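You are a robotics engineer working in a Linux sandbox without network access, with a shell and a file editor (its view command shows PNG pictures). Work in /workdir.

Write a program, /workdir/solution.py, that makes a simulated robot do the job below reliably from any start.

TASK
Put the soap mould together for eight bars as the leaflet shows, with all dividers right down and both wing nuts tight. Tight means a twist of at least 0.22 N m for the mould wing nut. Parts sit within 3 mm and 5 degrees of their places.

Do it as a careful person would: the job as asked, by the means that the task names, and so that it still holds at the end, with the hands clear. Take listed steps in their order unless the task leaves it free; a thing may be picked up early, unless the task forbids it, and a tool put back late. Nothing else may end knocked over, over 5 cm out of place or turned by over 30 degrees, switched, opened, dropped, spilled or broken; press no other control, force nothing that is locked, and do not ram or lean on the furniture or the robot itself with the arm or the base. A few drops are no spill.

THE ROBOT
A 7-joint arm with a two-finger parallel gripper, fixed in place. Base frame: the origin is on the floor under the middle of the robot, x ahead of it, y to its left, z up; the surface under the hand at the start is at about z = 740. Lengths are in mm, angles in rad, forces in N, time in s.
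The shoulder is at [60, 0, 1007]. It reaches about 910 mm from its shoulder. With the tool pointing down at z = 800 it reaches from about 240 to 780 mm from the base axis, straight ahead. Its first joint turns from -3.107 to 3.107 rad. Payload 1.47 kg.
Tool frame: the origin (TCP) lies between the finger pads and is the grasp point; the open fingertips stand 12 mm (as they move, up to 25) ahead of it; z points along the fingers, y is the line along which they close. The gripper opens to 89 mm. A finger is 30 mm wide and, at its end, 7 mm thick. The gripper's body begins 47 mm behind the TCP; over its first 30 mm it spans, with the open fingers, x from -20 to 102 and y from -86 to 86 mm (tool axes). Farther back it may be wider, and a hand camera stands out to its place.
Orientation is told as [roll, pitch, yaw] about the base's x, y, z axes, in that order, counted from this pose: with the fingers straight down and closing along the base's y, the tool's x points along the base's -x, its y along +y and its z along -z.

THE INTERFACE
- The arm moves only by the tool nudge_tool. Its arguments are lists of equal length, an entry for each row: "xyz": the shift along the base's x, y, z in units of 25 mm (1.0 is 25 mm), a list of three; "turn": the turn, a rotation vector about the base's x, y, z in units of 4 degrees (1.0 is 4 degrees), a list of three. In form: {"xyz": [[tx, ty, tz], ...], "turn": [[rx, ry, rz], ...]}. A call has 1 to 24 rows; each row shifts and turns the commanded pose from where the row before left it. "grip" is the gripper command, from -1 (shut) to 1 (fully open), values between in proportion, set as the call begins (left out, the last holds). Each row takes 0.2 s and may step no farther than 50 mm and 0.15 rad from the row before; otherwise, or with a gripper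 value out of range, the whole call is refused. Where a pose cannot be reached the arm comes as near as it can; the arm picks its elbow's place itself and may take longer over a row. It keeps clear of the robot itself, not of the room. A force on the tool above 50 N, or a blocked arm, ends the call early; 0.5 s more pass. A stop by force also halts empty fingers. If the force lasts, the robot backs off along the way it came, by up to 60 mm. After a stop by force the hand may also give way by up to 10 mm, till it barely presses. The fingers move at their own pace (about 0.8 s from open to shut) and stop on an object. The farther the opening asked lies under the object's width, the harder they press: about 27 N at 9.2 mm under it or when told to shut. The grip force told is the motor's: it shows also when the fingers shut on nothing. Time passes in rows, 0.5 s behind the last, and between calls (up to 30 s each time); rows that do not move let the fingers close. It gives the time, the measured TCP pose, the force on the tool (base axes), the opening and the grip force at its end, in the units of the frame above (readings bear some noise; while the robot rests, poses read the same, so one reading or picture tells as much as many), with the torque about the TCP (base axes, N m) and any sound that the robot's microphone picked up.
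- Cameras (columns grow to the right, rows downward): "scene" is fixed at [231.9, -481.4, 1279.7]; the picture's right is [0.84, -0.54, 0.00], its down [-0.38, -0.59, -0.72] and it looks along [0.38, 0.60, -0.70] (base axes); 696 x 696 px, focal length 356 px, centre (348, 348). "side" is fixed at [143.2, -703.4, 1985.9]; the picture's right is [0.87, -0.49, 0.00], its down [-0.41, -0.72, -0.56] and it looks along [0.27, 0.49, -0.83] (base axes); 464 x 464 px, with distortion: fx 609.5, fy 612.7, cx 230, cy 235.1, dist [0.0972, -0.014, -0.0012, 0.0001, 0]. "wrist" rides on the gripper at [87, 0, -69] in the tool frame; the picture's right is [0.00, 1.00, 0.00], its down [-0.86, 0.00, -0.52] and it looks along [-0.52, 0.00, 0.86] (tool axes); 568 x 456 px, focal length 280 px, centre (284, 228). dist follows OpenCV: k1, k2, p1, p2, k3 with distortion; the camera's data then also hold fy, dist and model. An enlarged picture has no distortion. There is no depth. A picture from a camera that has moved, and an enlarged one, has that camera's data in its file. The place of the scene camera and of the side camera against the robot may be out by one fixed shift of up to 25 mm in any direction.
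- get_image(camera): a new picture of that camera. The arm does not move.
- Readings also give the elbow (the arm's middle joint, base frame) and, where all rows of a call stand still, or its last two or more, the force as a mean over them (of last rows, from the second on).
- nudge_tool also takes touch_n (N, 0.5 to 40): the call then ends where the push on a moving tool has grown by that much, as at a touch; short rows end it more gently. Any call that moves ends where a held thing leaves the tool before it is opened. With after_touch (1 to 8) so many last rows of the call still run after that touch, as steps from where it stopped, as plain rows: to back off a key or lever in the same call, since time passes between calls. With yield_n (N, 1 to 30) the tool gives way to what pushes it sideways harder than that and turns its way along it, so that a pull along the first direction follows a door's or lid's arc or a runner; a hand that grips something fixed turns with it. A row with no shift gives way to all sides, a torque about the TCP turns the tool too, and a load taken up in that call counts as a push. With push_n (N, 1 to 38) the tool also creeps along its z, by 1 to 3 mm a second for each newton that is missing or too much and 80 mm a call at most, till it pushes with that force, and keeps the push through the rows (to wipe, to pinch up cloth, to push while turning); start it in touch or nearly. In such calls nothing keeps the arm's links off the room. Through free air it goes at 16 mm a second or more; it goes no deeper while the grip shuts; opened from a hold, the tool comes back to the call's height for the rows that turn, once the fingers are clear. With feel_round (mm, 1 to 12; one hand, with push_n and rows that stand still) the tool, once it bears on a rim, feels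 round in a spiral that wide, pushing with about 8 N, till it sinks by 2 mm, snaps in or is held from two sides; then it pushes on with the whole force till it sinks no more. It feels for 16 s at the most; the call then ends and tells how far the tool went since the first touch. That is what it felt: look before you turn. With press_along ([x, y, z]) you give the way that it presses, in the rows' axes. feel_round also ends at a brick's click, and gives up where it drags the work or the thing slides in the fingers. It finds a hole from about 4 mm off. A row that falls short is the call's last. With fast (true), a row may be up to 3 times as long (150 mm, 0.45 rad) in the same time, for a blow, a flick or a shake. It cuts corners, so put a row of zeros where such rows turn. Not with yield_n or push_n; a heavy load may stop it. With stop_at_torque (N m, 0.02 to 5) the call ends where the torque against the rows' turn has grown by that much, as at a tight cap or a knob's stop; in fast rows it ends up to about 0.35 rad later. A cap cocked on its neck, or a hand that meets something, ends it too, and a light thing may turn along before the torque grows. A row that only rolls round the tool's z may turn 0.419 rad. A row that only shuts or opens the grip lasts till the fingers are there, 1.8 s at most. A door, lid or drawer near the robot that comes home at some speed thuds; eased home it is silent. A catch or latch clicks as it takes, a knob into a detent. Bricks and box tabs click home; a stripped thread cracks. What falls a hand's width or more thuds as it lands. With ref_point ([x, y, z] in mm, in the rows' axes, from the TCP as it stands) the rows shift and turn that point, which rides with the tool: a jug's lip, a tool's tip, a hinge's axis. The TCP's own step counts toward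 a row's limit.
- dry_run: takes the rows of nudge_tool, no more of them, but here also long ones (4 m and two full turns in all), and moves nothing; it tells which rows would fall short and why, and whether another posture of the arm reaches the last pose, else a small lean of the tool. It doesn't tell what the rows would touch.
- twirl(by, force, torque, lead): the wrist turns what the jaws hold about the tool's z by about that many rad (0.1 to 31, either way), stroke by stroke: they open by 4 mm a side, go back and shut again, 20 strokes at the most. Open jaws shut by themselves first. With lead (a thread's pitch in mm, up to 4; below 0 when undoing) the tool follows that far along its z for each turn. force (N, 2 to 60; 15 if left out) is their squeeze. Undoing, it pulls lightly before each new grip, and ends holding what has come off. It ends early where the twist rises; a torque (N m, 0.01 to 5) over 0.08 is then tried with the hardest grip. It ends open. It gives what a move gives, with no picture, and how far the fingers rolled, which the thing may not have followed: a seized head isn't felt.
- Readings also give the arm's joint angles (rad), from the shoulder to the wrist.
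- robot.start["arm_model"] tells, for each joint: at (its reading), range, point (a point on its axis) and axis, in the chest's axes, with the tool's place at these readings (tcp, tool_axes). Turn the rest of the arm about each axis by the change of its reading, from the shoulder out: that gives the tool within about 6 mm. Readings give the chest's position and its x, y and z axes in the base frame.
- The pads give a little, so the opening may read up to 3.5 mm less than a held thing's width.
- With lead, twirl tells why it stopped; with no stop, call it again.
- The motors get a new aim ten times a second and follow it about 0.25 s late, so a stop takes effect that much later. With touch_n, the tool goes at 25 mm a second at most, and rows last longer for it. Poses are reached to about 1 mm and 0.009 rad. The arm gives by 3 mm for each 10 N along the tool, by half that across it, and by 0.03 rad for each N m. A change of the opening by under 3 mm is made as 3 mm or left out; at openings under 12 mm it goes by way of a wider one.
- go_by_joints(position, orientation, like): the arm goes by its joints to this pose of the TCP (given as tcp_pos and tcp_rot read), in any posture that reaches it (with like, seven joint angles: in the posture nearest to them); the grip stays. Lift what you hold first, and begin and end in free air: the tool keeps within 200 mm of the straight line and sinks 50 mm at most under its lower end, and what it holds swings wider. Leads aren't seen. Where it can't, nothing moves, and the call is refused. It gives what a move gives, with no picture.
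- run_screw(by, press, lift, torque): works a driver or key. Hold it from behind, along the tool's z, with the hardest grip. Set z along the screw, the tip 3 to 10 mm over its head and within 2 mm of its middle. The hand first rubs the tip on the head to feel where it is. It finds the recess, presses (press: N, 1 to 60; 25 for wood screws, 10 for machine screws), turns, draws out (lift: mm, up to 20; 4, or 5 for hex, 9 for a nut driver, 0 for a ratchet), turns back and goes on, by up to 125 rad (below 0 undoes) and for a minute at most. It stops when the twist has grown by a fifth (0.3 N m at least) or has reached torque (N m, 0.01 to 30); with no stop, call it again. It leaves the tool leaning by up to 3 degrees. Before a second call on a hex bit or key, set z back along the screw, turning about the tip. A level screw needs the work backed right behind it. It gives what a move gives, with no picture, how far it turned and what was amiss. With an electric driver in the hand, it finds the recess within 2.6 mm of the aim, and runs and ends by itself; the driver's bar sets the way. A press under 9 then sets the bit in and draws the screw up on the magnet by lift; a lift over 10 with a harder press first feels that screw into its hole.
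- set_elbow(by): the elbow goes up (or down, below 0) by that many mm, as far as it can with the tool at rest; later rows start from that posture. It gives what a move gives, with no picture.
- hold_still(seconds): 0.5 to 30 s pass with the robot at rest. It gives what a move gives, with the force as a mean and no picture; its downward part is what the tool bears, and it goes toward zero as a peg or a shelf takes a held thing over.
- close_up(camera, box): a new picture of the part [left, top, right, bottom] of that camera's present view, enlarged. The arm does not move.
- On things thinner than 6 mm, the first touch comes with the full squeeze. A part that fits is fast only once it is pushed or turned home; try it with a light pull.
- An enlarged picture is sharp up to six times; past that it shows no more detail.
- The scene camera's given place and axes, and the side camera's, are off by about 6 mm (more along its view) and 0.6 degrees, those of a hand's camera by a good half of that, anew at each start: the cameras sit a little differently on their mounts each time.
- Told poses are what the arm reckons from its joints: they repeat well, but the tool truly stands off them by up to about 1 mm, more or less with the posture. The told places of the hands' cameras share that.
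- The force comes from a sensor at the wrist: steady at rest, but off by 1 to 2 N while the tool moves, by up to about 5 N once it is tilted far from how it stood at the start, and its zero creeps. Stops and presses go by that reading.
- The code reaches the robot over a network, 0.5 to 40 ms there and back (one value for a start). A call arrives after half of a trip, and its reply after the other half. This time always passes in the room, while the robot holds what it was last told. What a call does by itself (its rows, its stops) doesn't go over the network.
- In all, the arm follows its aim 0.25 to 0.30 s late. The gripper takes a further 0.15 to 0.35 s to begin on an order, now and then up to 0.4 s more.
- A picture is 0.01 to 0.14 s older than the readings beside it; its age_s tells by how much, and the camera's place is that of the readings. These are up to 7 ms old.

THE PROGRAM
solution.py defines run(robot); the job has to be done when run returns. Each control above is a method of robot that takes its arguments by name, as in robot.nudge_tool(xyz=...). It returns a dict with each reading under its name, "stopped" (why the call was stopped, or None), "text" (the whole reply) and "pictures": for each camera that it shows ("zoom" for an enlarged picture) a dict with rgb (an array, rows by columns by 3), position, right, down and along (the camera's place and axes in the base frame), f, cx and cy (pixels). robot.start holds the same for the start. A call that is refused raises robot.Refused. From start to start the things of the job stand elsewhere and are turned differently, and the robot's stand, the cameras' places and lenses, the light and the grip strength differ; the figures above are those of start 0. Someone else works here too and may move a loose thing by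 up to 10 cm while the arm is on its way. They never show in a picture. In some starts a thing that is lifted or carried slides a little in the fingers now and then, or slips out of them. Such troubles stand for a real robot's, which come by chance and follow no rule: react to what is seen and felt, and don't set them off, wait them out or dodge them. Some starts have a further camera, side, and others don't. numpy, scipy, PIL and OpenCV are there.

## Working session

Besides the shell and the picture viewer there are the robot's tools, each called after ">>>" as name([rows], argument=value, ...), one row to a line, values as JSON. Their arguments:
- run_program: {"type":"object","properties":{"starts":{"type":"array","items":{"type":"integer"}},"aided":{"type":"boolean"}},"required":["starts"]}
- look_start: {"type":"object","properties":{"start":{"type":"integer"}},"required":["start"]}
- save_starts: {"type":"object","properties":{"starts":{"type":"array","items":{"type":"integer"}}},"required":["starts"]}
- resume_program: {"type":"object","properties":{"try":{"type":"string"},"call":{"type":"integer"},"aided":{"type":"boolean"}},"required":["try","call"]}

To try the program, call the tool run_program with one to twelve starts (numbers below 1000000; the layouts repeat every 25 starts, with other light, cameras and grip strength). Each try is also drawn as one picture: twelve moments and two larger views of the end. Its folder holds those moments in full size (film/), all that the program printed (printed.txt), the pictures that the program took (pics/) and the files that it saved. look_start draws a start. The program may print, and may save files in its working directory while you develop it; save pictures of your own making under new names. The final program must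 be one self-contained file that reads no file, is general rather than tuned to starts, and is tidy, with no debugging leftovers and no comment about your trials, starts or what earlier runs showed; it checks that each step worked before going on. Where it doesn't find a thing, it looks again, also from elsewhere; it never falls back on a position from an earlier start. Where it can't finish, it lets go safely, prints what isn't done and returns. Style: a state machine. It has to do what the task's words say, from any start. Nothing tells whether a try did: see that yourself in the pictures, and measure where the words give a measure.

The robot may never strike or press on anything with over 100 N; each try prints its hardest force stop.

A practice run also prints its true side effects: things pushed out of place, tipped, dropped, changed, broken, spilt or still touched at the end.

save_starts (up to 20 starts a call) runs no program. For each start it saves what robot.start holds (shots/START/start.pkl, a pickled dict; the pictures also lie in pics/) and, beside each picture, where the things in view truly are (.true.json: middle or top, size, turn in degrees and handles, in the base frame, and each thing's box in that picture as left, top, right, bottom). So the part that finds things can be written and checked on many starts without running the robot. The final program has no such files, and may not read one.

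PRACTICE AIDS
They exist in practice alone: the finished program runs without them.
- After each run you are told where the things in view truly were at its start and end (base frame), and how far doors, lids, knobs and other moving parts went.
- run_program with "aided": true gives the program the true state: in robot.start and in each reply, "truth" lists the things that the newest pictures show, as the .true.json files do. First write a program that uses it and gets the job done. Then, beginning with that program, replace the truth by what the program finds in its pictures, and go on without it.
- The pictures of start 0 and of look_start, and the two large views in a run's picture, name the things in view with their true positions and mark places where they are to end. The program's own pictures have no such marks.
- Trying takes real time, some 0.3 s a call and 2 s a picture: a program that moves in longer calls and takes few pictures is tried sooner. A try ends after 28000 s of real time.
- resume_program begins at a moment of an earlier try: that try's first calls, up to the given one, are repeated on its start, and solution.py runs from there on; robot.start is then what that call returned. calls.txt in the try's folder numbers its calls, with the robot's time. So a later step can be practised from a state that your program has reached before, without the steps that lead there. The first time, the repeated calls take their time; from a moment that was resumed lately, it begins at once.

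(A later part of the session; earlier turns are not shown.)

```bash
cd /workdir && cat src/a_geometry.py src/b_shapes.py src/e_arm.py
```

```text
"""Puts the eight-bar soap mould together, step by step as its leaflet shows.

Lengths are in mm, angles in rad, forces in N. A pose is a 4 x 4 matrix. The frame of a
board-like part has its origin in the middle of its top face, x along it and z up.
"""
import functools
import itertools
import math
from dataclasses import dataclass, replace

import cv2
import numpy as np
from scipy import ndimage, optimize
from scipy.spatial.transform import Rotation

DEG = math.pi / 180
EX, EY, EZ = np.eye(3)


# ---------------------------------------------------------------- poses

def rot(vector):
    return Rotation.from_rotvec(np.asarray(vector, float)).as_matrix()


def rot_vector(matrix):
    return Rotation.from_matrix(matrix).as_rotvec()


def pose(position=(0, 0, 0), axes=None):
    result = np.eye(4)
    result[:3, 3] = position
    if axes is not None:
        result[:3, :3] = axes
    return result


def flat_pose(x, y, z, yaw=0.0):
    return pose((x, y, z), rot(EZ * yaw))


def shift(x=0.0, y=0.0, z=0.0):
    return pose((x, y, z))


def spin(vector):
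    return pose(axes=rot(vector))


def inv(frame):
    return pose(-frame[:3, :3].T @ frame[:3, 3], frame[:3, :3].T)


def apply(frame, points):
    return np.asarray(points, float) @ frame[:3, :3].T + frame[:3, 3]


def yaw_of(frame):
    return math.atan2(frame[1, 0], frame[0, 0])


def wrap(angle, period=2 * math.pi):
    return (angle + period / 2) % period - period / 2


def norm(vector):
    return float(np.linalg.norm(vector))


def unit(vectors):
    vectors = np.asarray(vectors, float)
    return vectors / (np.linalg.norm(vectors, axis=-1, keepdims=True) + 1e-12)


def gap(one, other):
    """Distance and angle between two poses."""
    return norm(one[:3, 3] - other[:3, 3]), norm(rot_vector(one[:3, :3] @ other[:3, :3].T))


def blend(one, other, share):
    turn = rot_vector(other[:3, :3] @ one[:3, :3].T)
    return pose(one[:3, 3] + share * (other[:3, 3] - one[:3, 3]), rot(share * turn) @ one[:3, :3])


def box(x0, x1, y0, y1, z0, z1):
    return np.sort(np.array([[x0, y0, z0], [x1, y1, z1]], float), axis=0)


def grown(solids, margin):
    return solids + np.array([[-margin], [margin]])


def corners(bounds):
    return np.array(list(itertools.product(*bounds.T)))


# ---------------------------------------------------------------- shapes of the parts

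class Shape:
    """A board with box-shaped cut-outs: its solid boxes and points along its outer edges."""

    def __init__(self, name, colour, size, cuts=(), extras=(), top=0.0):
        self.name, self.colour, self.size = name, colour, np.array(size, float)
        length, width, height = size
        self.bounds = box(-length / 2, length / 2, -width / 2, width / 2, top - height, top)
        self.solids = [self.bounds]
        for cut in cuts:
            self.solids = [rest for solid in self.solids for rest in self._without(solid, cut)]
        self._sample_edges()
        self.middle = self.bounds.mean(axis=0)
        self.solids = np.array(self.solids + list(extras))
        self.hull = np.array([self.bounds] + list(extras))

    @staticmethod
    def _without(solid, cut):
        if np.any(cut[0] >= solid[1]) or np.any(cut[1] <= solid[0]):
            return [solid]
        pieces, core = [], solid.copy()
        for axis, end in itertools.product((2, 1, 0), (0, 1)):
            if core[0, axis] < cut[end, axis] < core[1, axis]:
                piece = core.copy()
                piece[1 - end, axis] = core[end, axis] = cut[end, axis]
                pieces.append(piece)
        return pieces

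    def _filled(self, point):
        return any(np.all(point > solid[0]) and np.all(point < solid[1]) for solid in self.solids)

    def _sample_edges(self):
        """Edge points with their direction, the normals of both faces and the length they stand for."""
        marks = [np.unique([solid[:, axis] for solid in self.solids]) for axis in range(3)]
        samples = []
        for along, first, second in ((0, 1, 2), (1, 2, 0), (2, 0, 1)):
            way, one, two = np.eye(3)[[along, first, second]]
            for p, q in itertools.product(marks[first], marks[second]):
                for start, stop in zip(marks[along], marks[along][1:]):
                    middle = way * (start + stop) / 2 + one * p + two * q
                    filled = [(a, b) for a in (-1, 1) for b in (-1, 1)
                              if self._filled(middle + 0.01 * (a * one + b * two))]
                    if len(filled) != 1 or stop - start < 3:
                        continue
                    span = stop - start - 2.4
                    count = max(3, int(span / 3))
                    for offset in (np.arange(count) + 0.5) / count - 0.5:
                        samples.append((middle + way * span * offset, way,
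                                        -filled[0][0] * one, -filled[0][1] * two))
        self.points, self.ways, self.face_a, self.face_b = map(np.array, zip(*samples))

    def add_hole(self, radius):
        """Adds the rim of a round hole in the middle of the top face."""
        angles = np.linspace(0, 2 * math.pi, 20, endpoint=False)
        out = np.c_[np.cos(angles), np.sin(angles), 0 * angles]
        self.points = np.r_[self.points, radius * out]
        self.ways = np.r_[self.ways, np.cross(EZ, out)]
        self.face_a = np.r_[self.face_a, np.tile(EZ, (len(out), 1))]
        self.face_b = np.r_[self.face_b, -out]
        return self


TABLE_Z = 740.0
BASE_HEIGHT = 21.0
GROOVE_Y, GROOVE_DEPTH = 67.0, 6.0
WALL_HEIGHT = 50.0
END_X = 107.8
CROSS_X = (-52.0, 0.0, 52.0)
STUD_X, STUD_HEIGHT = 122.0, 72.0
BAR_THICKNESS = 12.0

BASE = Shape("base", "dull wood", (292, 184, BASE_HEIGHT),
             [box(-134.6, 134.6, y - 7.6, y + 7.6, -GROOVE_DEPTH, 1) for y in (-GROOVE_Y, GROOVE_Y)],
             [box(x - 3, x + 3, -3, 3, 0, STUD_HEIGHT) for x in (-STUD_X, STUD_X)])
SIDE = Shape("long side", "wood", (268, 14, 56),
             [box(x - 6.6, x + 6.6, 2, 8, -57, 1) for x in (-END_X, END_X)]
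             + [box(x - 2.6, x + 2.6, 2, 8, -57, 1) for x in CROSS_X])
END = Shape("short end", "wood", (129, 12, 50), [box(-2.6, 2.6, 2, 7, -51, 1)])
LONG_DIVIDER = Shape("long divider", "white", (210, 4, 50),
                     [box(x - 2.6, x + 2.6, -3, 3, -25.5, 1) for x in CROSS_X])
CROSS_DIVIDER = Shape("cross divider", "white", (129, 4, 50), [box(-2.6, 2.6, -3, 3, -51, -24.5)])
BAR = Shape("clamp bar", "teal", (172, 24, 20),
            [box(-75, 75, -13, 13, -21, -BAR_THICKNESS)]).add_hole(3.9)
HUB_RADIUS, HUB_HEIGHT, WING_SPAN, TIP_HEIGHT = 7.8, 9.5, 34.0, 13.2
NUT = Shape("wing nut", "brass", (WING_SPAN, 2 * HUB_RADIUS, 18.6), top=18.6)
WING_OUTLINE = ((6, 2.4), (12.1, 4.1), (17, 11), (17, 15.4), (14, 18.6), (10.2, 17.6), (5.8, 9.6))
NUT_PIECES = [np.array([(HUB_RADIUS * math.cos(a), HUB_RADIUS * math.sin(a), z)
                        for a in np.arange(0, 360, 15) * DEG for z in (0, HUB_HEIGHT)])] + [
    np.array([(side * x, y, z) for x, z in WING_OUTLINE for y in (-1.4, 1.4)]) for side in (-1, 1)]
LEAFLET = Shape("leaflet", "printed white", (430, 60, 10), extras=[box(-215, 215, 30, 275, -30, 0)])
LEAFLET_SLOPE = 62 * DEG
RACK_FLOOR, PEG_HEIGHT, RACK_SIDE_SLOT, RACK_PEG_ROW = 6.0, 18.0, 50.0, 79.0
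LONG_RACK = Shape("rack", "red", (180, 140, RACK_FLOOR), extras=[
    box(x - 7, x + 7, -70, 70, 0, PEG_HEIGHT) for x in (-RACK_PEG_ROW, RACK_PEG_ROW)])
SHORT_RACK = Shape("rack", "red", (100, 212, RACK_FLOOR), extras=[
    box(x - 7, x + 7, -106, 106, 0, PEG_HEIGHT) for x in (-40, 40)])


DIVIDERS = (LONG_DIVIDER, CROSS_DIVIDER)


def turned_over(shape, axis, angle=math.pi):
    """A turn of the shape about an axis through its middle."""
    return shift(*shape.middle) @ spin(axis * angle) @ shift(*-shape.middle)


def symmetries(shape):
    """The turns that leave a board looking the same."""
    return np.eye(4), turned_over(shape, EY if shape in (SIDE, END) else EZ)


@dataclass(eq=False)
class Body:
    """A thing and its pose: in the room, on the body that carries it, or in the tool frame while it is held."""
    shape: Shape
    pose: np.ndarray
    held: bool = False
    carrier: "Body" = None

    @property
    def frame(self):
        return self.carrier.frame @ self.pose if self.carrier else self.pose

    @property
    def middle(self):
        return apply(self.frame, self.shape.middle)


def fingertip_reach(opening):
    """How far the fingertips stand ahead of the TCP; the fingers swing on links."""
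    return math.sqrt(55 ** 2 - (opening / 2 - 9.5) ** 2) - 30.0


def finger_boxes(opening):
    """Fingers and their links in the tool frame."""
    tip, half = fingertip_reach(opening), opening / 2
    pieces = ((15.5, 7, 0, 39), (9, 13, 9, 39), (15, 19, 39, 52), (13, 35, 50, 62), (13, 51, 59, 95))
    return np.array([box(-x, x, side * half, side * (half + y), tip - z0, tip - z1)
                     for side in (-1, 1) for x, y, z0, z1 in pieces])


HAND_BOXES = np.array([box(-25, 25, -52, 52, -90, -47), box(-37, 37, -52, 52, -150, -90),
                       box(-56, -30, -16, 16, -117, -80), box(37, 80, -6, 6, -125, -90),
                       box(74, 108, -15, 15, -97, -64), box(-42, 42, -52, 52, -300, -150)])


# ---------------------------------------------------------------- the arm

DOWN = np.diag([-1.0, 1.0, -1.0])
FULL_OPENING = 88.8
CAMERA_TILT = 31.1 * DEG


def tool_axes(yaw, pitch=0.0, roll=0.0):
    """Fingers down with the camera's side towards `yaw`; a positive pitch swings the fingertips that way."""
    return rot(EZ * (yaw + math.pi)) @ DOWN @ rot(EY * pitch) @ rot(EX * roll)


class Trouble(Exception):
    """A step did not go as planned."""


class Slipped(Trouble):
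    """The held thing has left the fingers."""


class Arm:
    """Moves the tool along rows and keeps the newest readings."""

    def __init__(self, robot):
        self.robot = robot
        self.holding = False
        self.read(robot.start)
        self.aim = self.tool.copy()
        model = robot.start["arm_model"]
        chest = np.array(robot.start["chest position"], float)
        self.zero, self.limits = np.array(model["at"]), np.array(model["range"])
        self.pivots, self.hinges = np.array(model["point"]) + chest, unit(model["axis"])
        self.zero_tool = pose(np.array(model["tcp"]) + chest,
                              Rotation.from_matrix(np.array(model["tool_axes"]).T).as_matrix())
        self.shoulder, elbow, wrist = self.pivots[[1, 3, 5]]
        self.length = norm(elbow - self.shoulder) + norm(wrist - elbow)
        in_tool = apply(inv(self.zero_tool), wrist)
        self.wrist_back, self.wrist_aside = -in_tool[2], norm(in_tool[:2])

    def read(self, reply):
        self.tool = pose(reply["tcp_pos"], Rotation.from_euler("xyz", reply["tcp_rot"]).as_matrix() @ DOWN)
        self.opening, self.joints = reply["opening"], np.array(reply["joint angles"])
        self.force, self.torque = np.array(reply["force"]), np.array(reply["wrist_torque"])
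        self.text, self.stopped = reply["text"], reply["stopped"]

    # -- what the arm can do

    def spare_reach(self, tool):
        """By how much the arm is short of being stretched, or of being folded up, at this pose."""
        fingers = tool[:3, 2]
        to_wrist = tool[:3, 3] - self.wrist_back * fingers - self.shoulder
        along = to_wrist @ fingers
        stretch = math.hypot(along, norm(to_wrist - along * fingers) - self.wrist_aside)
        to_camera = apply(tool, HAND_BOXES[4].mean(axis=0)) - self.shoulder
        return min(self.length - stretch, stretch - 140, norm(to_wrist[:2]) - 160, norm(to_camera[:2]) - 150)

    def bearing(self, point):
        return math.atan2(point[1] - self.shoulder[1], point[0] - self.shoulder[0])

    def heading(self, tool):
        """The hand's turn against the arm: 0 with the camera on the outer side; the wrist cannot pass pi."""
        upright = tool[:3, :3] @ tool_axes(self.bearing(tool[:3, 3])).T
        return math.atan2(upright[1, 0] - upright[0, 1], upright[0, 0] + upright[1, 1])

    def forward(self, joints):
        frame, pivots, hinges = np.eye(4), [], []
        for pivot, hinge, angle in zip(self.pivots, self.hinges, joints - self.zero):
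            pivots.append(apply(frame, pivot))
            hinges.append(frame[:3, :3] @ hinge)
            frame = frame @ shift(*pivot) @ spin(hinge * angle) @ shift(*-pivot)
        return frame @ self.zero_tool, np.array(pivots), np.array(hinges)

    def easy_posture(self, tool):
        """Joint angles for the pose, with the elbow up over the line from shoulder to hand."""
        joints = np.array([self.bearing(tool[:3, 3]), 0.1, 0, 1.9, 0, 1.2, -self.heading(tool)])
        freedom = np.array([1, 1, 0.15, 1, 1, 1, 1])
        for _ in range(60):
            reached, pivots, hinges = self.forward(joints)
            error = np.r_[tool[:3, 3] - reached[:3, 3], 300 * rot_vector(tool[:3, :3] @ reached[:3, :3].T)]
            if norm(error) < 0.5:
                break
            slope = np.r_[np.cross(hinges, reached[:3, 3] - pivots).T, 300 * hinges.T] * freedom
            step = freedom * (slope.T @ np.linalg.solve(slope @ slope.T + 50 * np.eye(6), error))
            joints = np.clip(joints + step * min(1, 0.4 / np.abs(step).max()), *self.limits.T)
        return joints

    # -- moving

    @staticmethod
    def rows(start, poses):
        pairs = list(zip([start] + poses, poses))
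        return {"xyz": [((b[:3, 3] - a[:3, 3]) / 25).tolist() for a, b in pairs],
                "turn": [(rot_vector(b[:3, :3] @ a[:3, :3].T) / (4 * DEG)).tolist() for a, b in pairs]}

    def follow(self, poses, **options):
        """Sends one row for each pose. Gives False where the way was ended early."""
        for first in range(0, len(poses), 24):
            start, part = self.aim, poses[first:first + 24]
            self.read(self.robot.nudge_tool(**self.rows(start, part), **options))
            self.aim = part[-1].copy()
            if self.stopped and "on the row's line" in self.stopped:
                on_way = [blend(a, b, s) for a, b in zip([start] + part, part) for s in np.linspace(0, 1, 21)]
                self.aim = min(on_way, key=lambda frame: norm(gap(frame, self.tool) * np.array((1, 10))))
            elif self.stopped:
                self.aim = self.tool.copy()
            if self.holding and self.opening < 1.2:
                raise Slipped("the fingers have shut on nothing")
            if self.stopped:
                return False
        return True

    def between(self, start, target, step=40.0, turn=0.12):
        distance, angle = gap(start, target)
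        count = max(1, math.ceil(max(distance / step, angle / turn)))
        return [blend(start, target, (k + 1) / count) for k in range(count)]

    def line(self, *targets, step=40.0, turn=0.12, **options):
        poses = []
        for start, target in zip((self.aim,) + targets, targets):
            poses += self.between(start, target, step, turn)
        return self.follow(poses, **options)

    def polar(self, tool):
        """Bearing, distance and height of a pose, the hand's heading and its lean."""
        bearing, heading = self.bearing(tool[:3, 3]), self.heading(tool)
        lean = rot_vector(tool_axes(bearing + heading).T @ tool[:3, :3])
        return np.r_[bearing, norm(tool[:2, 3] - self.shoulder[:2]), tool[2, 3], heading, lean]

    def from_polar(self, values):
        bearing, distance, height, heading = values[:4]
        position = self.shoulder[:2] + distance * np.array([math.cos(bearing), math.sin(bearing)])
        return pose(np.r_[position, height], tool_axes(bearing + heading) @ rot(values[4:]))

    def aloft(self, tool, height):
        """The pose raised to the height, and drawn in as far as the arm's reach asks."""
        values = self.polar(tool)
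        values[2] = max(values[2], height)
        while self.spare_reach(self.from_polar(values)) < 6 and values[1] > 500:
            values[1] -= 2
        return values

    def route(self, target, height, distances):
        """A way up to the height, round the shoulder within these distances, and out again to over the target."""
        first, last = self.aloft(self.aim, height), self.aloft(target, height)
        stations = [first, last]
        if abs(first[0] - last[0]) > 0.15 or abs(first[3] - last[3]) > 0.3:
            stations[1:1] = first.copy(), last.copy()
            for station in stations[1:3]:
                station[1] = np.clip(station[1], *distances)
        way = [self.from_polar(first)]
        for start, stop in zip(stations, stations[1:]):
            count = math.ceil(np.max(np.abs(stop - start) / (0.07, 40, 40, 0.12, 0.1, 0.1, 0.1)))
            way += [self.from_polar(start + (stop - start) * (k + 1) / count) for k in range(count)]
        return way

    def travel(self, way, target):
        if not self.line(*way, step=48, turn=0.145):
            raise Trouble("the way was blocked: " + self.stopped)
        if abs(self.joints[2]) > 0.3 and target[2, 2] < -0.8:
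            self.read(self.robot.set_elbow(by=100))
            self.aim = self.tool.copy()
        if not self.line(target, step=20):
            raise Trouble("the way down was blocked: " + self.stopped)
        if 1.3 < gap(self.aim, self.tool)[0] < 5:
            self.aim = blend(self.aim, self.tool, 0.7)
            self.line(target)

    def settle(self, target, tolerance=0.4):
        """Goes to the pose and takes out what the readings show to be left over, sideways."""
        aim = target
        for _ in range(3):
            self.line(aim)
            error = target[:3, 3] - self.tool[:3, 3]
            if norm(error[:2]) < tolerance:
                break
            aim = shift(*np.clip(0.6 * error, -0.5, 0.5)) @ aim

    def lower(self, depth, force, step=1.0):
        """Goes straight down until it touches with this force; tells whether it did."""
        return not self.line(shift(z=-depth) @ self.aim, step=step, touch_n=force)

    def press(self):
        """Bears down on what it has just touched; gives the height at which that holds it."""
        self.line(shift(z=-2) @ self.aim, step=1)
        return self.tool[2, 3]

    def jump(self, target):
        """Goes by the joints, into the easy posture."""
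        orientation = Rotation.from_matrix(target[:3, :3] @ DOWN).as_euler("xyz")
        self.read(self.robot.go_by_joints(position=target[:3, 3].tolist(), orientation=orientation.tolist(),
                                          like=self.easy_posture(target).tolist()))
        self.aim = self.tool.copy() if self.stopped else target.copy()

    def grip(self, opening):
        self.follow([self.aim], grip=float(np.clip(2 * opening / FULL_OPENING - 1, -1, 1)))

    def rest(self, seconds=0.5):
        self.read(self.robot.hold_still(seconds=seconds))

    def look(self, window=None):
        """A picture of the wrist camera, or an enlarged one of a window of it."""
        if window is None:
            picture = self.robot.get_image(camera="wrist")["pictures"]["wrist"]
        else:
            picture = self.robot.close_up(camera="wrist", box=[int(edge) for edge in window])["pictures"]["zoom"]
        return View(picture, self.tool.copy(), self.opening)
```

```bash
cd /workdir && cat src/g_bench.py src/f_plan.py
```

```text
# ---------------------------------------------------------------- what is known of the table

WORK_AREA = ((190, -690), (900, 700))
SURVEY_SPOTS = ((-52, 480), (-34, 630), (-17, 400), (0, 630), (17, 400), (34, 630), (52, 480))
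TALLEST_PART = TABLE_Z + RACK_FLOOR + SIDE.size[2]
PARTS = ((BAR, 2), (SIDE, 2), (END, 2), (LONG_DIVIDER, 1), (CROSS_DIVIDER, 3))

FIXED = np.full(6, 1e-6)
ON_TABLE = slack(3, 3, 0.4, 0.08, 0.08, 1)
IN_SEAT = slack(0.6, 0.6, 0.2, 0.3, 0.05, 0.3)
AT_REST = slack(4, 3, 3, 2, 1.5, 1.5)
LEVEL_IN_FINGERS = slack(0.5, 0.1, 0.001, 0.1, 0.001, 0.1)


def in_fingers(part):
    """How a held part can shift: in the plane of the pads, not across it."""
    across = np.abs(part.pose[1, :3])
    return np.r_[0.1 + 2 * (1 - across), (0.1 + 1.5 * across) * DEG]


def where_seen(part):
    """The freedom of a part seen before: one that stands or lies level keeps its height."""
    up = np.abs(part.pose[2, :3])
    if up.max() < math.cos(1.2 * DEG):
        return AT_REST
    return np.r_[0.3 + 4 * (1 - up), (0.4 + 1.5 * up) * DEG]


class Bench:
    """The things on the table as far as they are known, and the ways to look at them and to move among them."""

    def __init__(self, robot):
        self.arm = Arm(robot)
        self.eye = Eye(robot.start["pictures"]["wrist"], self.arm.tool)
        self.lens = View(robot.start["pictures"]["wrist"], self.arm.tool, self.arm.opening)
        self.grey = self.lens.grey()
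        self.base, self.fixtures, self.loose, self.seats = None, [TABLE], [], mould_seats()

    @property
    def placed(self):
        return [seat.part for seat in self.seats if seat.part]

    @property
    def things(self):
        return [thing for thing in self.fixtures + [self.base] + self.placed + self.loose if thing and not thing.held]

    @property
    def load(self):
        return next((part for part in self.loose if part.held), None)

    def others(self, *bodies):
        return [thing for thing in self.things if thing is not TABLE and thing not in bodies]

    # -- moving

    def go(self, target, margin=10.0):
        """Takes the hand and its load to the pose, over everything on the way and where possible not over the mould."""
        arm, load = self.arm, self.load
        points = skin(np.r_[finger_boxes(arm.opening), HAND_BOXES[:5]])
        if load:
            points = np.r_[points, apply(load.pose, skin(load.shape.hull))]
        relief, options = Relief(self.others(), margin), []
        floor = TABLE_Z if gap(arm.aim, target)[0] < 40 else TALLEST_PART
        for detour, distances in enumerate(((340, 560), (300, 300), (400, 400), (500, 500), (600, 600), (690, 690))):
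            way = arm.route(target, 0, distances)
            poses = [tool for start, stop in zip(way, way[1:] + [target]) for tool in arm.between(start, stop, 10, 0.06)]
            height = max(tool[2, 3] + np.max(np.maximum(relief.under(at), floor) + margin - at[:, 2])
                         for tool in poses for at in [apply(tool, points)])
            inside = np.abs(apply(inv(self.base.pose), [tool[:3, 3] for tool in poses])) if load else np.ones((1, 3))
            exposure = np.sum(np.all(inside[:, :2] < (END_X + 10, GROOVE_Y + 20), axis=1)) if load else 0
            options.append((height + 4 * exposure + 0.3 * len(poses) + 5 * (detour > 0), height, distances))
        _, height, distances = min(options)
        arm.travel(arm.route(target, height, distances), target)

    def overhead(self, point, height, turn=0.0):
        """The tool's pose at which the camera looks straight down on the point, or as near to it as the arm gets."""
        arm = self.arm
        axes = tool_axes(arm.bearing(point) + turn, CAMERA_TILT)
        values = arm.polar(pose(np.r_[point[:2], height] - axes @ self.eye.mount[:3, 3], axes))
        values[1] = max(values[1], 290)
        return arm.from_polar(arm.aloft(arm.from_polar(values), 0))

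    # -- looking

    def view_from(self, tool):
        self.go(tool)
        return self.arm.look()

    def scan_table(self):
        self.arm.grip(FULL_OPENING)
        spots = [self.arm.shoulder + distance * rot(EZ * bearing * DEG)[:, 0] for bearing, distance in SURVEY_SPOTS]
        views = [self.view_from(self.overhead(spot, 1170)) for spot in spots]
        self.grey = np.median([view.grey() for view in views], axis=0)
        return views

    def scan_round(self, point, height=1090.0):
        """Views of the surroundings of a point from four sides."""
        self.arm.grip(FULL_OPENING)
        turn = rot(EZ * self.arm.bearing(point))
        return [self.view_from(self.overhead(point + turn @ (out, aside, 0), height))
                for out, aside in ((-90, -70), (50, -90), (70, 70), (-70, 90))]

    def close_view(self, body, span=64.0):
        """An enlarged picture round a small thing, some `span` mm high."""
        arm, lens = self.arm, self.lens
        frame = arm.tool @ body.pose if body.held else body.frame
        point = apply(inv(arm.tool @ self.eye.mount) @ frame, body.shape.middle)
        half = min(max(span * lens.f / point[2], lens.height / 6), lens.height) / 2
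        half = np.array([half * lens.width / lens.height, half])
        middle = np.clip(lens.pixels(point), half, (lens.width, lens.height) - half)
        return arm.look(np.r_[middle - half, middle + half])

    def outline(self, views):
        return NutOutline(self.eye, views, self.grey, self.things)

    def find(self, search, shape, attitudes, area, tries=1):
        """The part of this shape that the views bear out best, or None."""
        found = []
        for attitude in attitudes:
            frames = []
            for score, frame in search.rectangles(shape, attitude, area):
                if len(frames) < tries and score > 0.25 and all(
                        norm(apply(frame, shape.middle) - apply(other, shape.middle)) > 12 for other in frames):
                    frames.append(frame)
                    up = np.round(np.abs(attitude.face[2]))
                    turns = [np.eye(4), turned_over(shape, up)]
                    if attitude.spans[0]:
                        turns += [turn @ turned_over(shape, EX) for turn in turns]
                    part, freedom = Body(shape, frame), AT_REST if attitude.spans[0] else slack(3, 2, 1, 0.3, 1, 1)
                    match = self.eye.best_fit(search.views, part, [frame @ turn for turn in turns], freedom,
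                                              search.known, (3, 2, 1.5))
                    if match.convincing:
                        found.append((score + match.share, part))
        return max(found, key=lambda entry: entry[0], default=(0, None))[1]

    def find_base(self, views):
        level = TABLE_Z + BASE_HEIGHT
        known = [thing for thing in self.fixtures if thing is not TABLE]
        base = Body(BASE, Search(self.eye, views, known).rectangles(BASE, Attitude(np.eye(3), (level, level)), WORK_AREA)[0][1])
        match = self.eye.fit(views, {base: ON_TABLE * 3}, known, (8, 5, 4, 3))[base]
        return Body(BASE, flat_pose(*base.pose[:2, 3], level, yaw_of(base.pose))) if match.share > 0.4 else None

    def calibrate(self, views):
        """Fits the camera's seat on the hand to views of the bare base; tells whether they then agree."""
        matches = self.eye.fit(views, {self.base: slack(10, 10, 0.1, 0.02, 0.02, 2)}, (),
                               (18, 15, 12, 9, 7, 5, 3, 2, 1.2, 0.8), slack(4, 4, 4, 0.5, 0.5, 0.5))
        return matches[self.base].share > 0.87

    def find_parts(self, views):
        """Finds the leaflet, the racks and the parts as they are laid out."""
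        search, upright = Search(self.eye, views, [self.base]), np.eye(3)
        level = TABLE_Z + LEAFLET.size[1] / 2 * math.sin(LEAFLET_SLOPE)
        facing = Attitude(upright, (level, level), (0, 0, 40 * DEG), (LEAFLET_SLOPE, 0, -math.pi / 2))
        score, frame = search.rectangles(LEAFLET, facing, ((650, -500), (1100, 500)))[0]
        if score > 0.25:
            self.fixtures.append(Body(LEAFLET, frame))
            search.add(self.fixtures[-1])
        for shape, count in PARTS:
            top = TABLE_Z + shape.size[2]
            heights = {BAR: (top, top), SIDE: (top, top + RACK_FLOOR)}.get(shape, (top + RACK_FLOOR,) * 2)
            for _ in range(count):
                part = self.find(search, shape, [Attitude(upright, heights, (0, 0.04 * (shape is SIDE), math.pi))], WORK_AREA, 2)
                if part:
                    self.loose.append(part)
                    search.add(part)
        self.loose += [Body(NUT, pose(place - NUT.middle)) for _, place in search.brass_spots(WORK_AREA)[:2]]
        for rack, shapes in ((LONG_RACK, [LONG_DIVIDER]), (SHORT_RACK, [END, CROSS_DIVIDER])):
            boards = [part.pose for part in self.loose if part.shape in shapes]
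            if boards:
                place = np.median([board[:2, 3] for board in boards], axis=0)
                self.fixtures.append(Body(rack, flat_pose(*place, TABLE_Z + RACK_FLOOR, yaw_of(boards[0]))))

    def find_stray(self, views, shape, area):
        """Looks for a part that may rest in any way, on the table or on other things."""
        search = Search(self.eye, views, self.others())
        if shape is NUT:
            return next((Body(NUT, pose(place - NUT.middle)) for _, place in search.brass_spots(area)), None)
        _, thickness, height = shape.size
        attitudes = [Attitude(rot(EX * math.pi / 2), (TABLE_Z + thickness, TABLE_Z + 110), (1.1, 0.8, math.pi)),
                     Attitude(np.eye(3), (TABLE_Z + 0.8 * height, TABLE_Z + 135), (0.6, 0.7, math.pi))]
        return self.find(search, shape, attitudes, area, 3)

    def sight_mould(self):
        """Takes a picture and fits the mould and a held board to it; gives the matches."""
        view, load = self.arm.look(), self.load
        held = {load: FIXED} if load and load.shape is not NUT else {}
        walls = [part for part in self.placed if part.shape is not NUT]
        self.eye.fit([view], {self.base: ON_TABLE, **dict.fromkeys(walls, FIXED), **held}, self.things, (4, 2.5, 1.5))
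        return self.eye.fit([view], {self.base: ON_TABLE, **dict.fromkeys(walls, IN_SEAT),
                                     **dict.fromkeys(held, LEVEL_IN_FINGERS)}, self.things, (1.2, 0.8, 0.6))

    def sight_load(self):
        """Fits the held board to a picture; tells whether it was found."""
        load = self.load
        return self.eye.fit([self.arm.look()], {load: in_fingers(load)}, self.things, (3, 1.5, 0.8))[load].convincing


# ---------------------------------------------------------------- planning grasps

TABLE = Body(Shape("table", "grey", (30, 30, 30)), pose((0, 0, TABLE_Z)))
TABLE.shape.solids = box(-2000, 2000, -2000, 2000, -100, 0)[None]
REACH_MARGIN = 10.0
STANDOFF = 55.0
STEEPEST_LEAN = 66 * DEG
PROP_LEAN = 30 * DEG


@dataclass(eq=False)
class Seat:
    """A place in the mould, in the frame of the base; a part meets it `entry` mm before it is home."""
    name: str
    shape: Shape
    pose: np.ndarray
    entry: float
    part: Body = None


def mould_seats():
    """The seats in the order of the leaflet."""
    quarter, bar_top = math.pi / 2, WALL_HEIGHT + BAR_THICKNESS
    return ([Seat("a long side", SIDE, flat_pose(0, y, WALL_HEIGHT, yaw), GROOVE_DEPTH)
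             for y, yaw in ((-GROOVE_Y, 0), (GROOVE_Y, math.pi))]
            + [Seat("a short end", END, flat_pose(x, 0, WALL_HEIGHT, yaw), WALL_HEIGHT)
               for x, yaw in ((-END_X, -quarter), (END_X, quarter))]
            + [Seat("the long divider", LONG_DIVIDER, flat_pose(0, 0, WALL_HEIGHT), WALL_HEIGHT)]
            + [Seat("a cross divider", CROSS_DIVIDER, flat_pose(x, 0, WALL_HEIGHT, quarter), WALL_HEIGHT)
               for x in CROSS_X]
            + [Seat("a clamp bar", BAR, flat_pose(x, 0, bar_top, quarter), STUD_HEIGHT - WALL_HEIGHT)
               for x in (-STUD_X, STUD_X)]
            + [Seat("a wing nut", NUT, flat_pose(x, 0, bar_top), STUD_HEIGHT - bar_top) for x in (-STUD_X, STUD_X)])


def separation(frame, solids, other_frame, other_solids):
    """A lower bound on the distance between two sets of boxes; below zero where they overlap."""
    own, other = frame[:3, :3].T, other_frame[:3, :3].T
    crossed = np.cross(own[:, None], other[None]).reshape(-1, 3)
    axes = np.r_[own, other, unit(crossed[np.linalg.norm(crossed, axis=1) > 0.05])]
    (middle, half), (other_middle, other_half) = (
        (apply(f, boxes.mean(axis=1)) @ axes.T, (boxes[:, 1] - boxes[:, 0]) / 2 @ np.abs(axes @ f[:3, :3]).T)
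        for f, boxes in ((frame, solids), (other_frame, other_solids)))
    return (np.abs(middle[:, None] - other_middle) - half[:, None] - other_half).max(axis=2).min()


def clearance(frame, solids, bodies):
    return min((separation(frame, solids, body.frame, body.shape.solids) for body in bodies), default=math.inf)


def hand_clearance(tool, opening, bodies):
    return clearance(tool, np.r_[finger_boxes(opening), HAND_BOXES], bodies)


def strain(arm, tool, rise):
    """How awkward it is for the arm to work at a pose and `rise` mm above it; infinite where it cannot."""
    lean = math.atan2(norm(tool[:2, 2]), -tool[2, 2])
    if lean > STEEPEST_LEAN:
        return math.inf
    spare = min(arm.spare_reach(tool), arm.spare_reach(shift(z=rise) @ tool))
    spare_turn = 176 * DEG - abs(arm.heading(tool)) - max(0.0, lean - 20 * DEG)
    if spare < REACH_MARGIN or spare_turn < 0:
        return math.inf
    return (max(0.0, 30 - spare) / 10 + max(0.0, 26 * DEG - spare_turn) / (5 * DEG) + 0.1 * (math.pi - spare_turn)
            + max(0.0, lean - 48 * DEG) / (4 * DEG))


def cheapest(options, surcharge):
    """Of (cost, option) pairs the option that is cheapest once a surcharge, dear to work out, is added."""
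    best = math.inf, None
    for cost, option in sorted(options, key=lambda pair: pair[0]):
        if cost >= best[0]:
            break
        best = min(best, (cost + surcharge(option), option), key=lambda pair: pair[0])
    return best[1]


@dataclass(eq=False)
class Grasp:
    """The tool's pose in the part's frame as the fingers close, and once they have drawn the part square."""
    closing: np.ndarray
    holding: np.ndarray
    width: float
    play: float
    cost: float

    @property
    def opening(self):
        return self.width + 2 * self.play

    def crowding(self, tool, around):
        """The cost of what is near the hand at this pose of the tool and on its way there."""
        room = min(hand_clearance(tool @ shift(z=-back), self.opening, around) for back in (0, STANDOFF))
        return max(0.0, 5 - room) / 2 if room > 1 else math.inf


def grasp_from_above(width, offset, depth, yaw, pitch, roll=0.0, play=7.0, cost=0.0):
    tip = (offset, 0, 15.5 * abs(math.sin(pitch)) - depth)
    closing, holding = (pose(tip, tool_axes(yaw, pitch, lean)) @ shift(z=-fingertip_reach(width)) for lean in (roll, 0))
    return Grasp(closing, holding, width, play, cost + abs(pitch) / (6 * DEG) + abs(roll) / (4 * DEG) + (7 - play) / 2)


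@functools.cache
def seating_grasps(shape):
    """Ways to hold a part by its faces so that it can go into the mould with an end or a notch in the camera's view.

    The offsets count away from the camera's side.
    """
    offsets = {SIDE: (0, -25, 25, -50, 50, -75, 75), LONG_DIVIDER: (-20, -35, 0, 25, -60, 50),
               BAR: (0, -20, 20, -40, 40)}.get(shape, (22, 17, 28, 11, -24, -32))
    depths = (11, 16) if shape is BAR else (28, 21)
    rolls = (0, -8, 8, -16, 16) if shape is BAR else (0,)
    return [grasp_from_above(shape.size[1], -offset * math.cos(yaw), depth, yaw, pitch * DEG, roll * DEG, play,
                             0.7 * rank + 3 * (depth != depths[0]))
            for (rank, offset), depth, yaw, pitch, roll, play in itertools.product(
                enumerate(offsets), depths, (0, math.pi), (0, 8, -8, 16, -16, 24, 32, 40, 48), rolls, (7, 3.5))]


@functools.cache
def shifting_grasps(shape):
    """Ways to hold a part from any of its four long faces, only to set it down in another way."""
    result = []
    for quarters in range(4):
        stance = turned_over(shape, EX, quarters * math.pi / 2)
        length, width, height = np.abs(stance[:3, :3] @ shape.size)
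        top = stance @ shift(*shape.middle + EZ * height / 2)
        if shape is BAR and quarters % 2:
            top, width = shift(z=(width - BAR_THICKNESS) / 2) @ top, BAR_THICKNESS
        for offset, yaw, pitch, depth, play in itertools.product(
                (0, -0.15, 0.15, -0.3, 0.3), (0, math.pi), (0, -12, 12, -28, 28, -45, 45),
                (min(height - 1.2, 26), min(height / 2, 14)) if height > 6 else (height - 1.2,), (7, 3.5)):
            grasp = grasp_from_above(width, offset * length, depth, yaw, pitch * DEG, 0, play,
                                     abs(offset) * length / 15 + 3 * (depth < min(height - 2, 20)))
            result.append(replace(grasp, closing=top @ grasp.closing, holding=top @ grasp.holding))
    return [grasp for grasp in result if separation(grasp.closing, HAND_BOXES, np.eye(4), shape.hull) > 3]


@dataclass(eq=False)
class Plan:
    """Takes the part, thought of as turned by one of its symmetries, into a seat or else to rest at a pose."""
    part: Body
    symmetry: np.ndarray
    grasp: Grasp
    seat: Seat = None
    rest: np.ndarray = None


def plan_seating(arm, base, parts, seats, things):
    """The easiest way to bring one of the parts into one of the seats, or None."""
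    shape, options = seats[0].shape, []
    for grasp in seating_grasps(shape):
        puts = [(strain(arm, base.pose @ seat.pose @ grasp.holding, seat.entry + 10), seat) for seat in seats]
        for part, turn in itertools.product(parts, symmetries(shape)):
            take = grasp.cost + strain(arm, part.frame @ turn @ grasp.closing, 40)
            options += [(take + put, Plan(part, turn, grasp, seat)) for put, seat in puts]

    def crowding(plan):
        around, grasp = [thing for thing in things if thing is not plan.part], plan.grasp
        cost = grasp.crowding(plan.part.frame @ plan.symmetry @ grasp.closing, around)
        return cost + (cost < math.inf and grasp.crowding(base.pose @ plan.seat.pose @ grasp.holding, around))
    return cheapest(options, crowding)


def free_spots(arm, things, count):
    """Places on the table within easy reach that have the most room round them."""
    relief = Relief(things)
    room = ndimage.distance_transform_edt(relief.heights <= TABLE_Z + 1) * relief.CELL
    spots = [np.r_[arm.shoulder[:2] + distance * np.array([math.cos(bearing), math.sin(bearing)]), TABLE_Z]
             for bearing in np.arange(-56, 57, 7) * DEG for distance in (330, 400, 470, 540, 610)]
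    spots = [spot for spot in spots if spot[0] > 330 and abs(spot[1]) < 470]
    return sorted(spots, key=lambda spot: -room[tuple(relief.cell_of(spot))])[:count]


def resting(frame, shape, level):
    """The pose raised or lowered until the shape rests on the level."""
    return shift(z=level - apply(frame, corners(shape.bounds))[:, 2].min()) @ frame


def plan_standing(arm, shape, grasp, things):
    """The tool's pose that stands a held board on a free spot near by."""
    around, options = [thing for thing in things if thing is not TABLE], []
    for spot, yaw in itertools.product(free_spots(arm, things, 14), np.arange(12) * math.pi / 6):
        rest = resting(flat_pose(*spot, yaw), shape, TABLE_Z)
        tool, room = rest @ grasp.holding, clearance(rest, shape.solids, around)
        options.append((strain(arm, tool, 100) + max(0.0, 40 - room) / 2 + gap(tool, arm.aim)[0] / 150
                        + abs(arm.heading(tool) - arm.heading(arm.aim)), tool))
    tool = cheapest(options, lambda option: grasp.crowding(option, around))
    if tool is None:
        raise Trouble("there is no room to stand the %s on the table" % shape.name)
    return tool


def rests(arm, shape, things):
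    """Poses in which a part can be left, each with its cost: upright, on end or flat.

    A divider is too thin to stand, so it is propped on end in a wide slot of the long rack.
    """
    quarter, to_middle = math.pi / 2, shift(*-shape.middle)
    attitudes = [(spin(EX * side * quarter), 9) for side in (-1, 1)]
    if shape not in DIVIDERS:
        attitudes += [(spin(EY * side * quarter), 3) for side in (-1, 1)] + [(np.eye(4), 0)]
    for (rank, spot), (attitude, cost), yaw in itertools.product(
            enumerate(free_spots(arm, things, 10)), attitudes, np.arange(8) * math.pi / 4):
        frame = resting(flat_pose(*spot, arm.bearing(spot) + yaw) @ attitude @ to_middle, shape, TABLE_Z)
        yield cost + rank / 4, frame
    racks = [thing for thing in things if thing.shape is LONG_RACK and shape in DIVIDERS]
    for rack, row, slot, lean, end, edge in itertools.product(racks, *[(-1, 1)] * 5):
        foot = rack.pose @ shift(row * RACK_PEG_ROW, slot * RACK_SIDE_SLOT + 4.8 * lean, 1.2) @ spin(EX * lean * PROP_LEAN)
        yield 3, (foot @ shift(z=shape.size[0] / 2) @ spin(EZ * (edge + 1) * quarter) @ spin(EY * end * quarter)
                  @ to_middle)


def plan_shifting(arm, base, part, seats, things, held=None):
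    """A way to set the part down so that it can then be seated, or at least lies flat and free; None if none."""
    around, shape = [thing for thing in things if thing is not part], part.shape
    takes = [(0.0, held)] if held else [(grasp.cost + strain(arm, part.frame @ grasp.closing, 40), grasp)
                                        for grasp in shifting_grasps(shape)]
    if not held:
        takes = [(cost + grasp.crowding(part.frame @ grasp.closing, around), grasp)
                 for cost, grasp in takes if cost < math.inf]
    takes = [take for take in sorted(takes, key=lambda take: take[0])[:40] if take[0] < math.inf]
    options = [(cost + rest_cost + strain(arm, rest @ grasp.holding, 40), Plan(part, np.eye(4), grasp, rest=rest))
               for rest_cost, rest in rests(arm, shape, around) for cost, grasp in takes]
    others = [thing for thing in around if thing is not TABLE and not (thing.shape is LONG_RACK and shape in DIVIDERS)]
    outlook = {}

    def surcharge(plan):
        if outlook.get(id(plan.rest)) == math.inf or clearance(plan.rest, shape.solids, others) < 20:
            return math.inf
        cost = plan.grasp.crowding(plan.rest @ plan.grasp.holding, around)
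        if cost < math.inf and id(plan.rest) not in outlook:
            if abs(plan.rest[2, 1]) > 0.99 and clearance(plan.rest, shape.solids, [
                    thing for thing in around if thing is not TABLE]) > 30:
                outlook[id(plan.rest)] = 12.0
            else:
                onward = plan_seating(arm, base, [Body(shape, plan.rest)], seats, around)
                outlook[id(plan.rest)] = 0.0 if onward else math.inf
        return cost + outlook.get(id(plan.rest), 0.0)
    return cheapest(options, surcharge)
```

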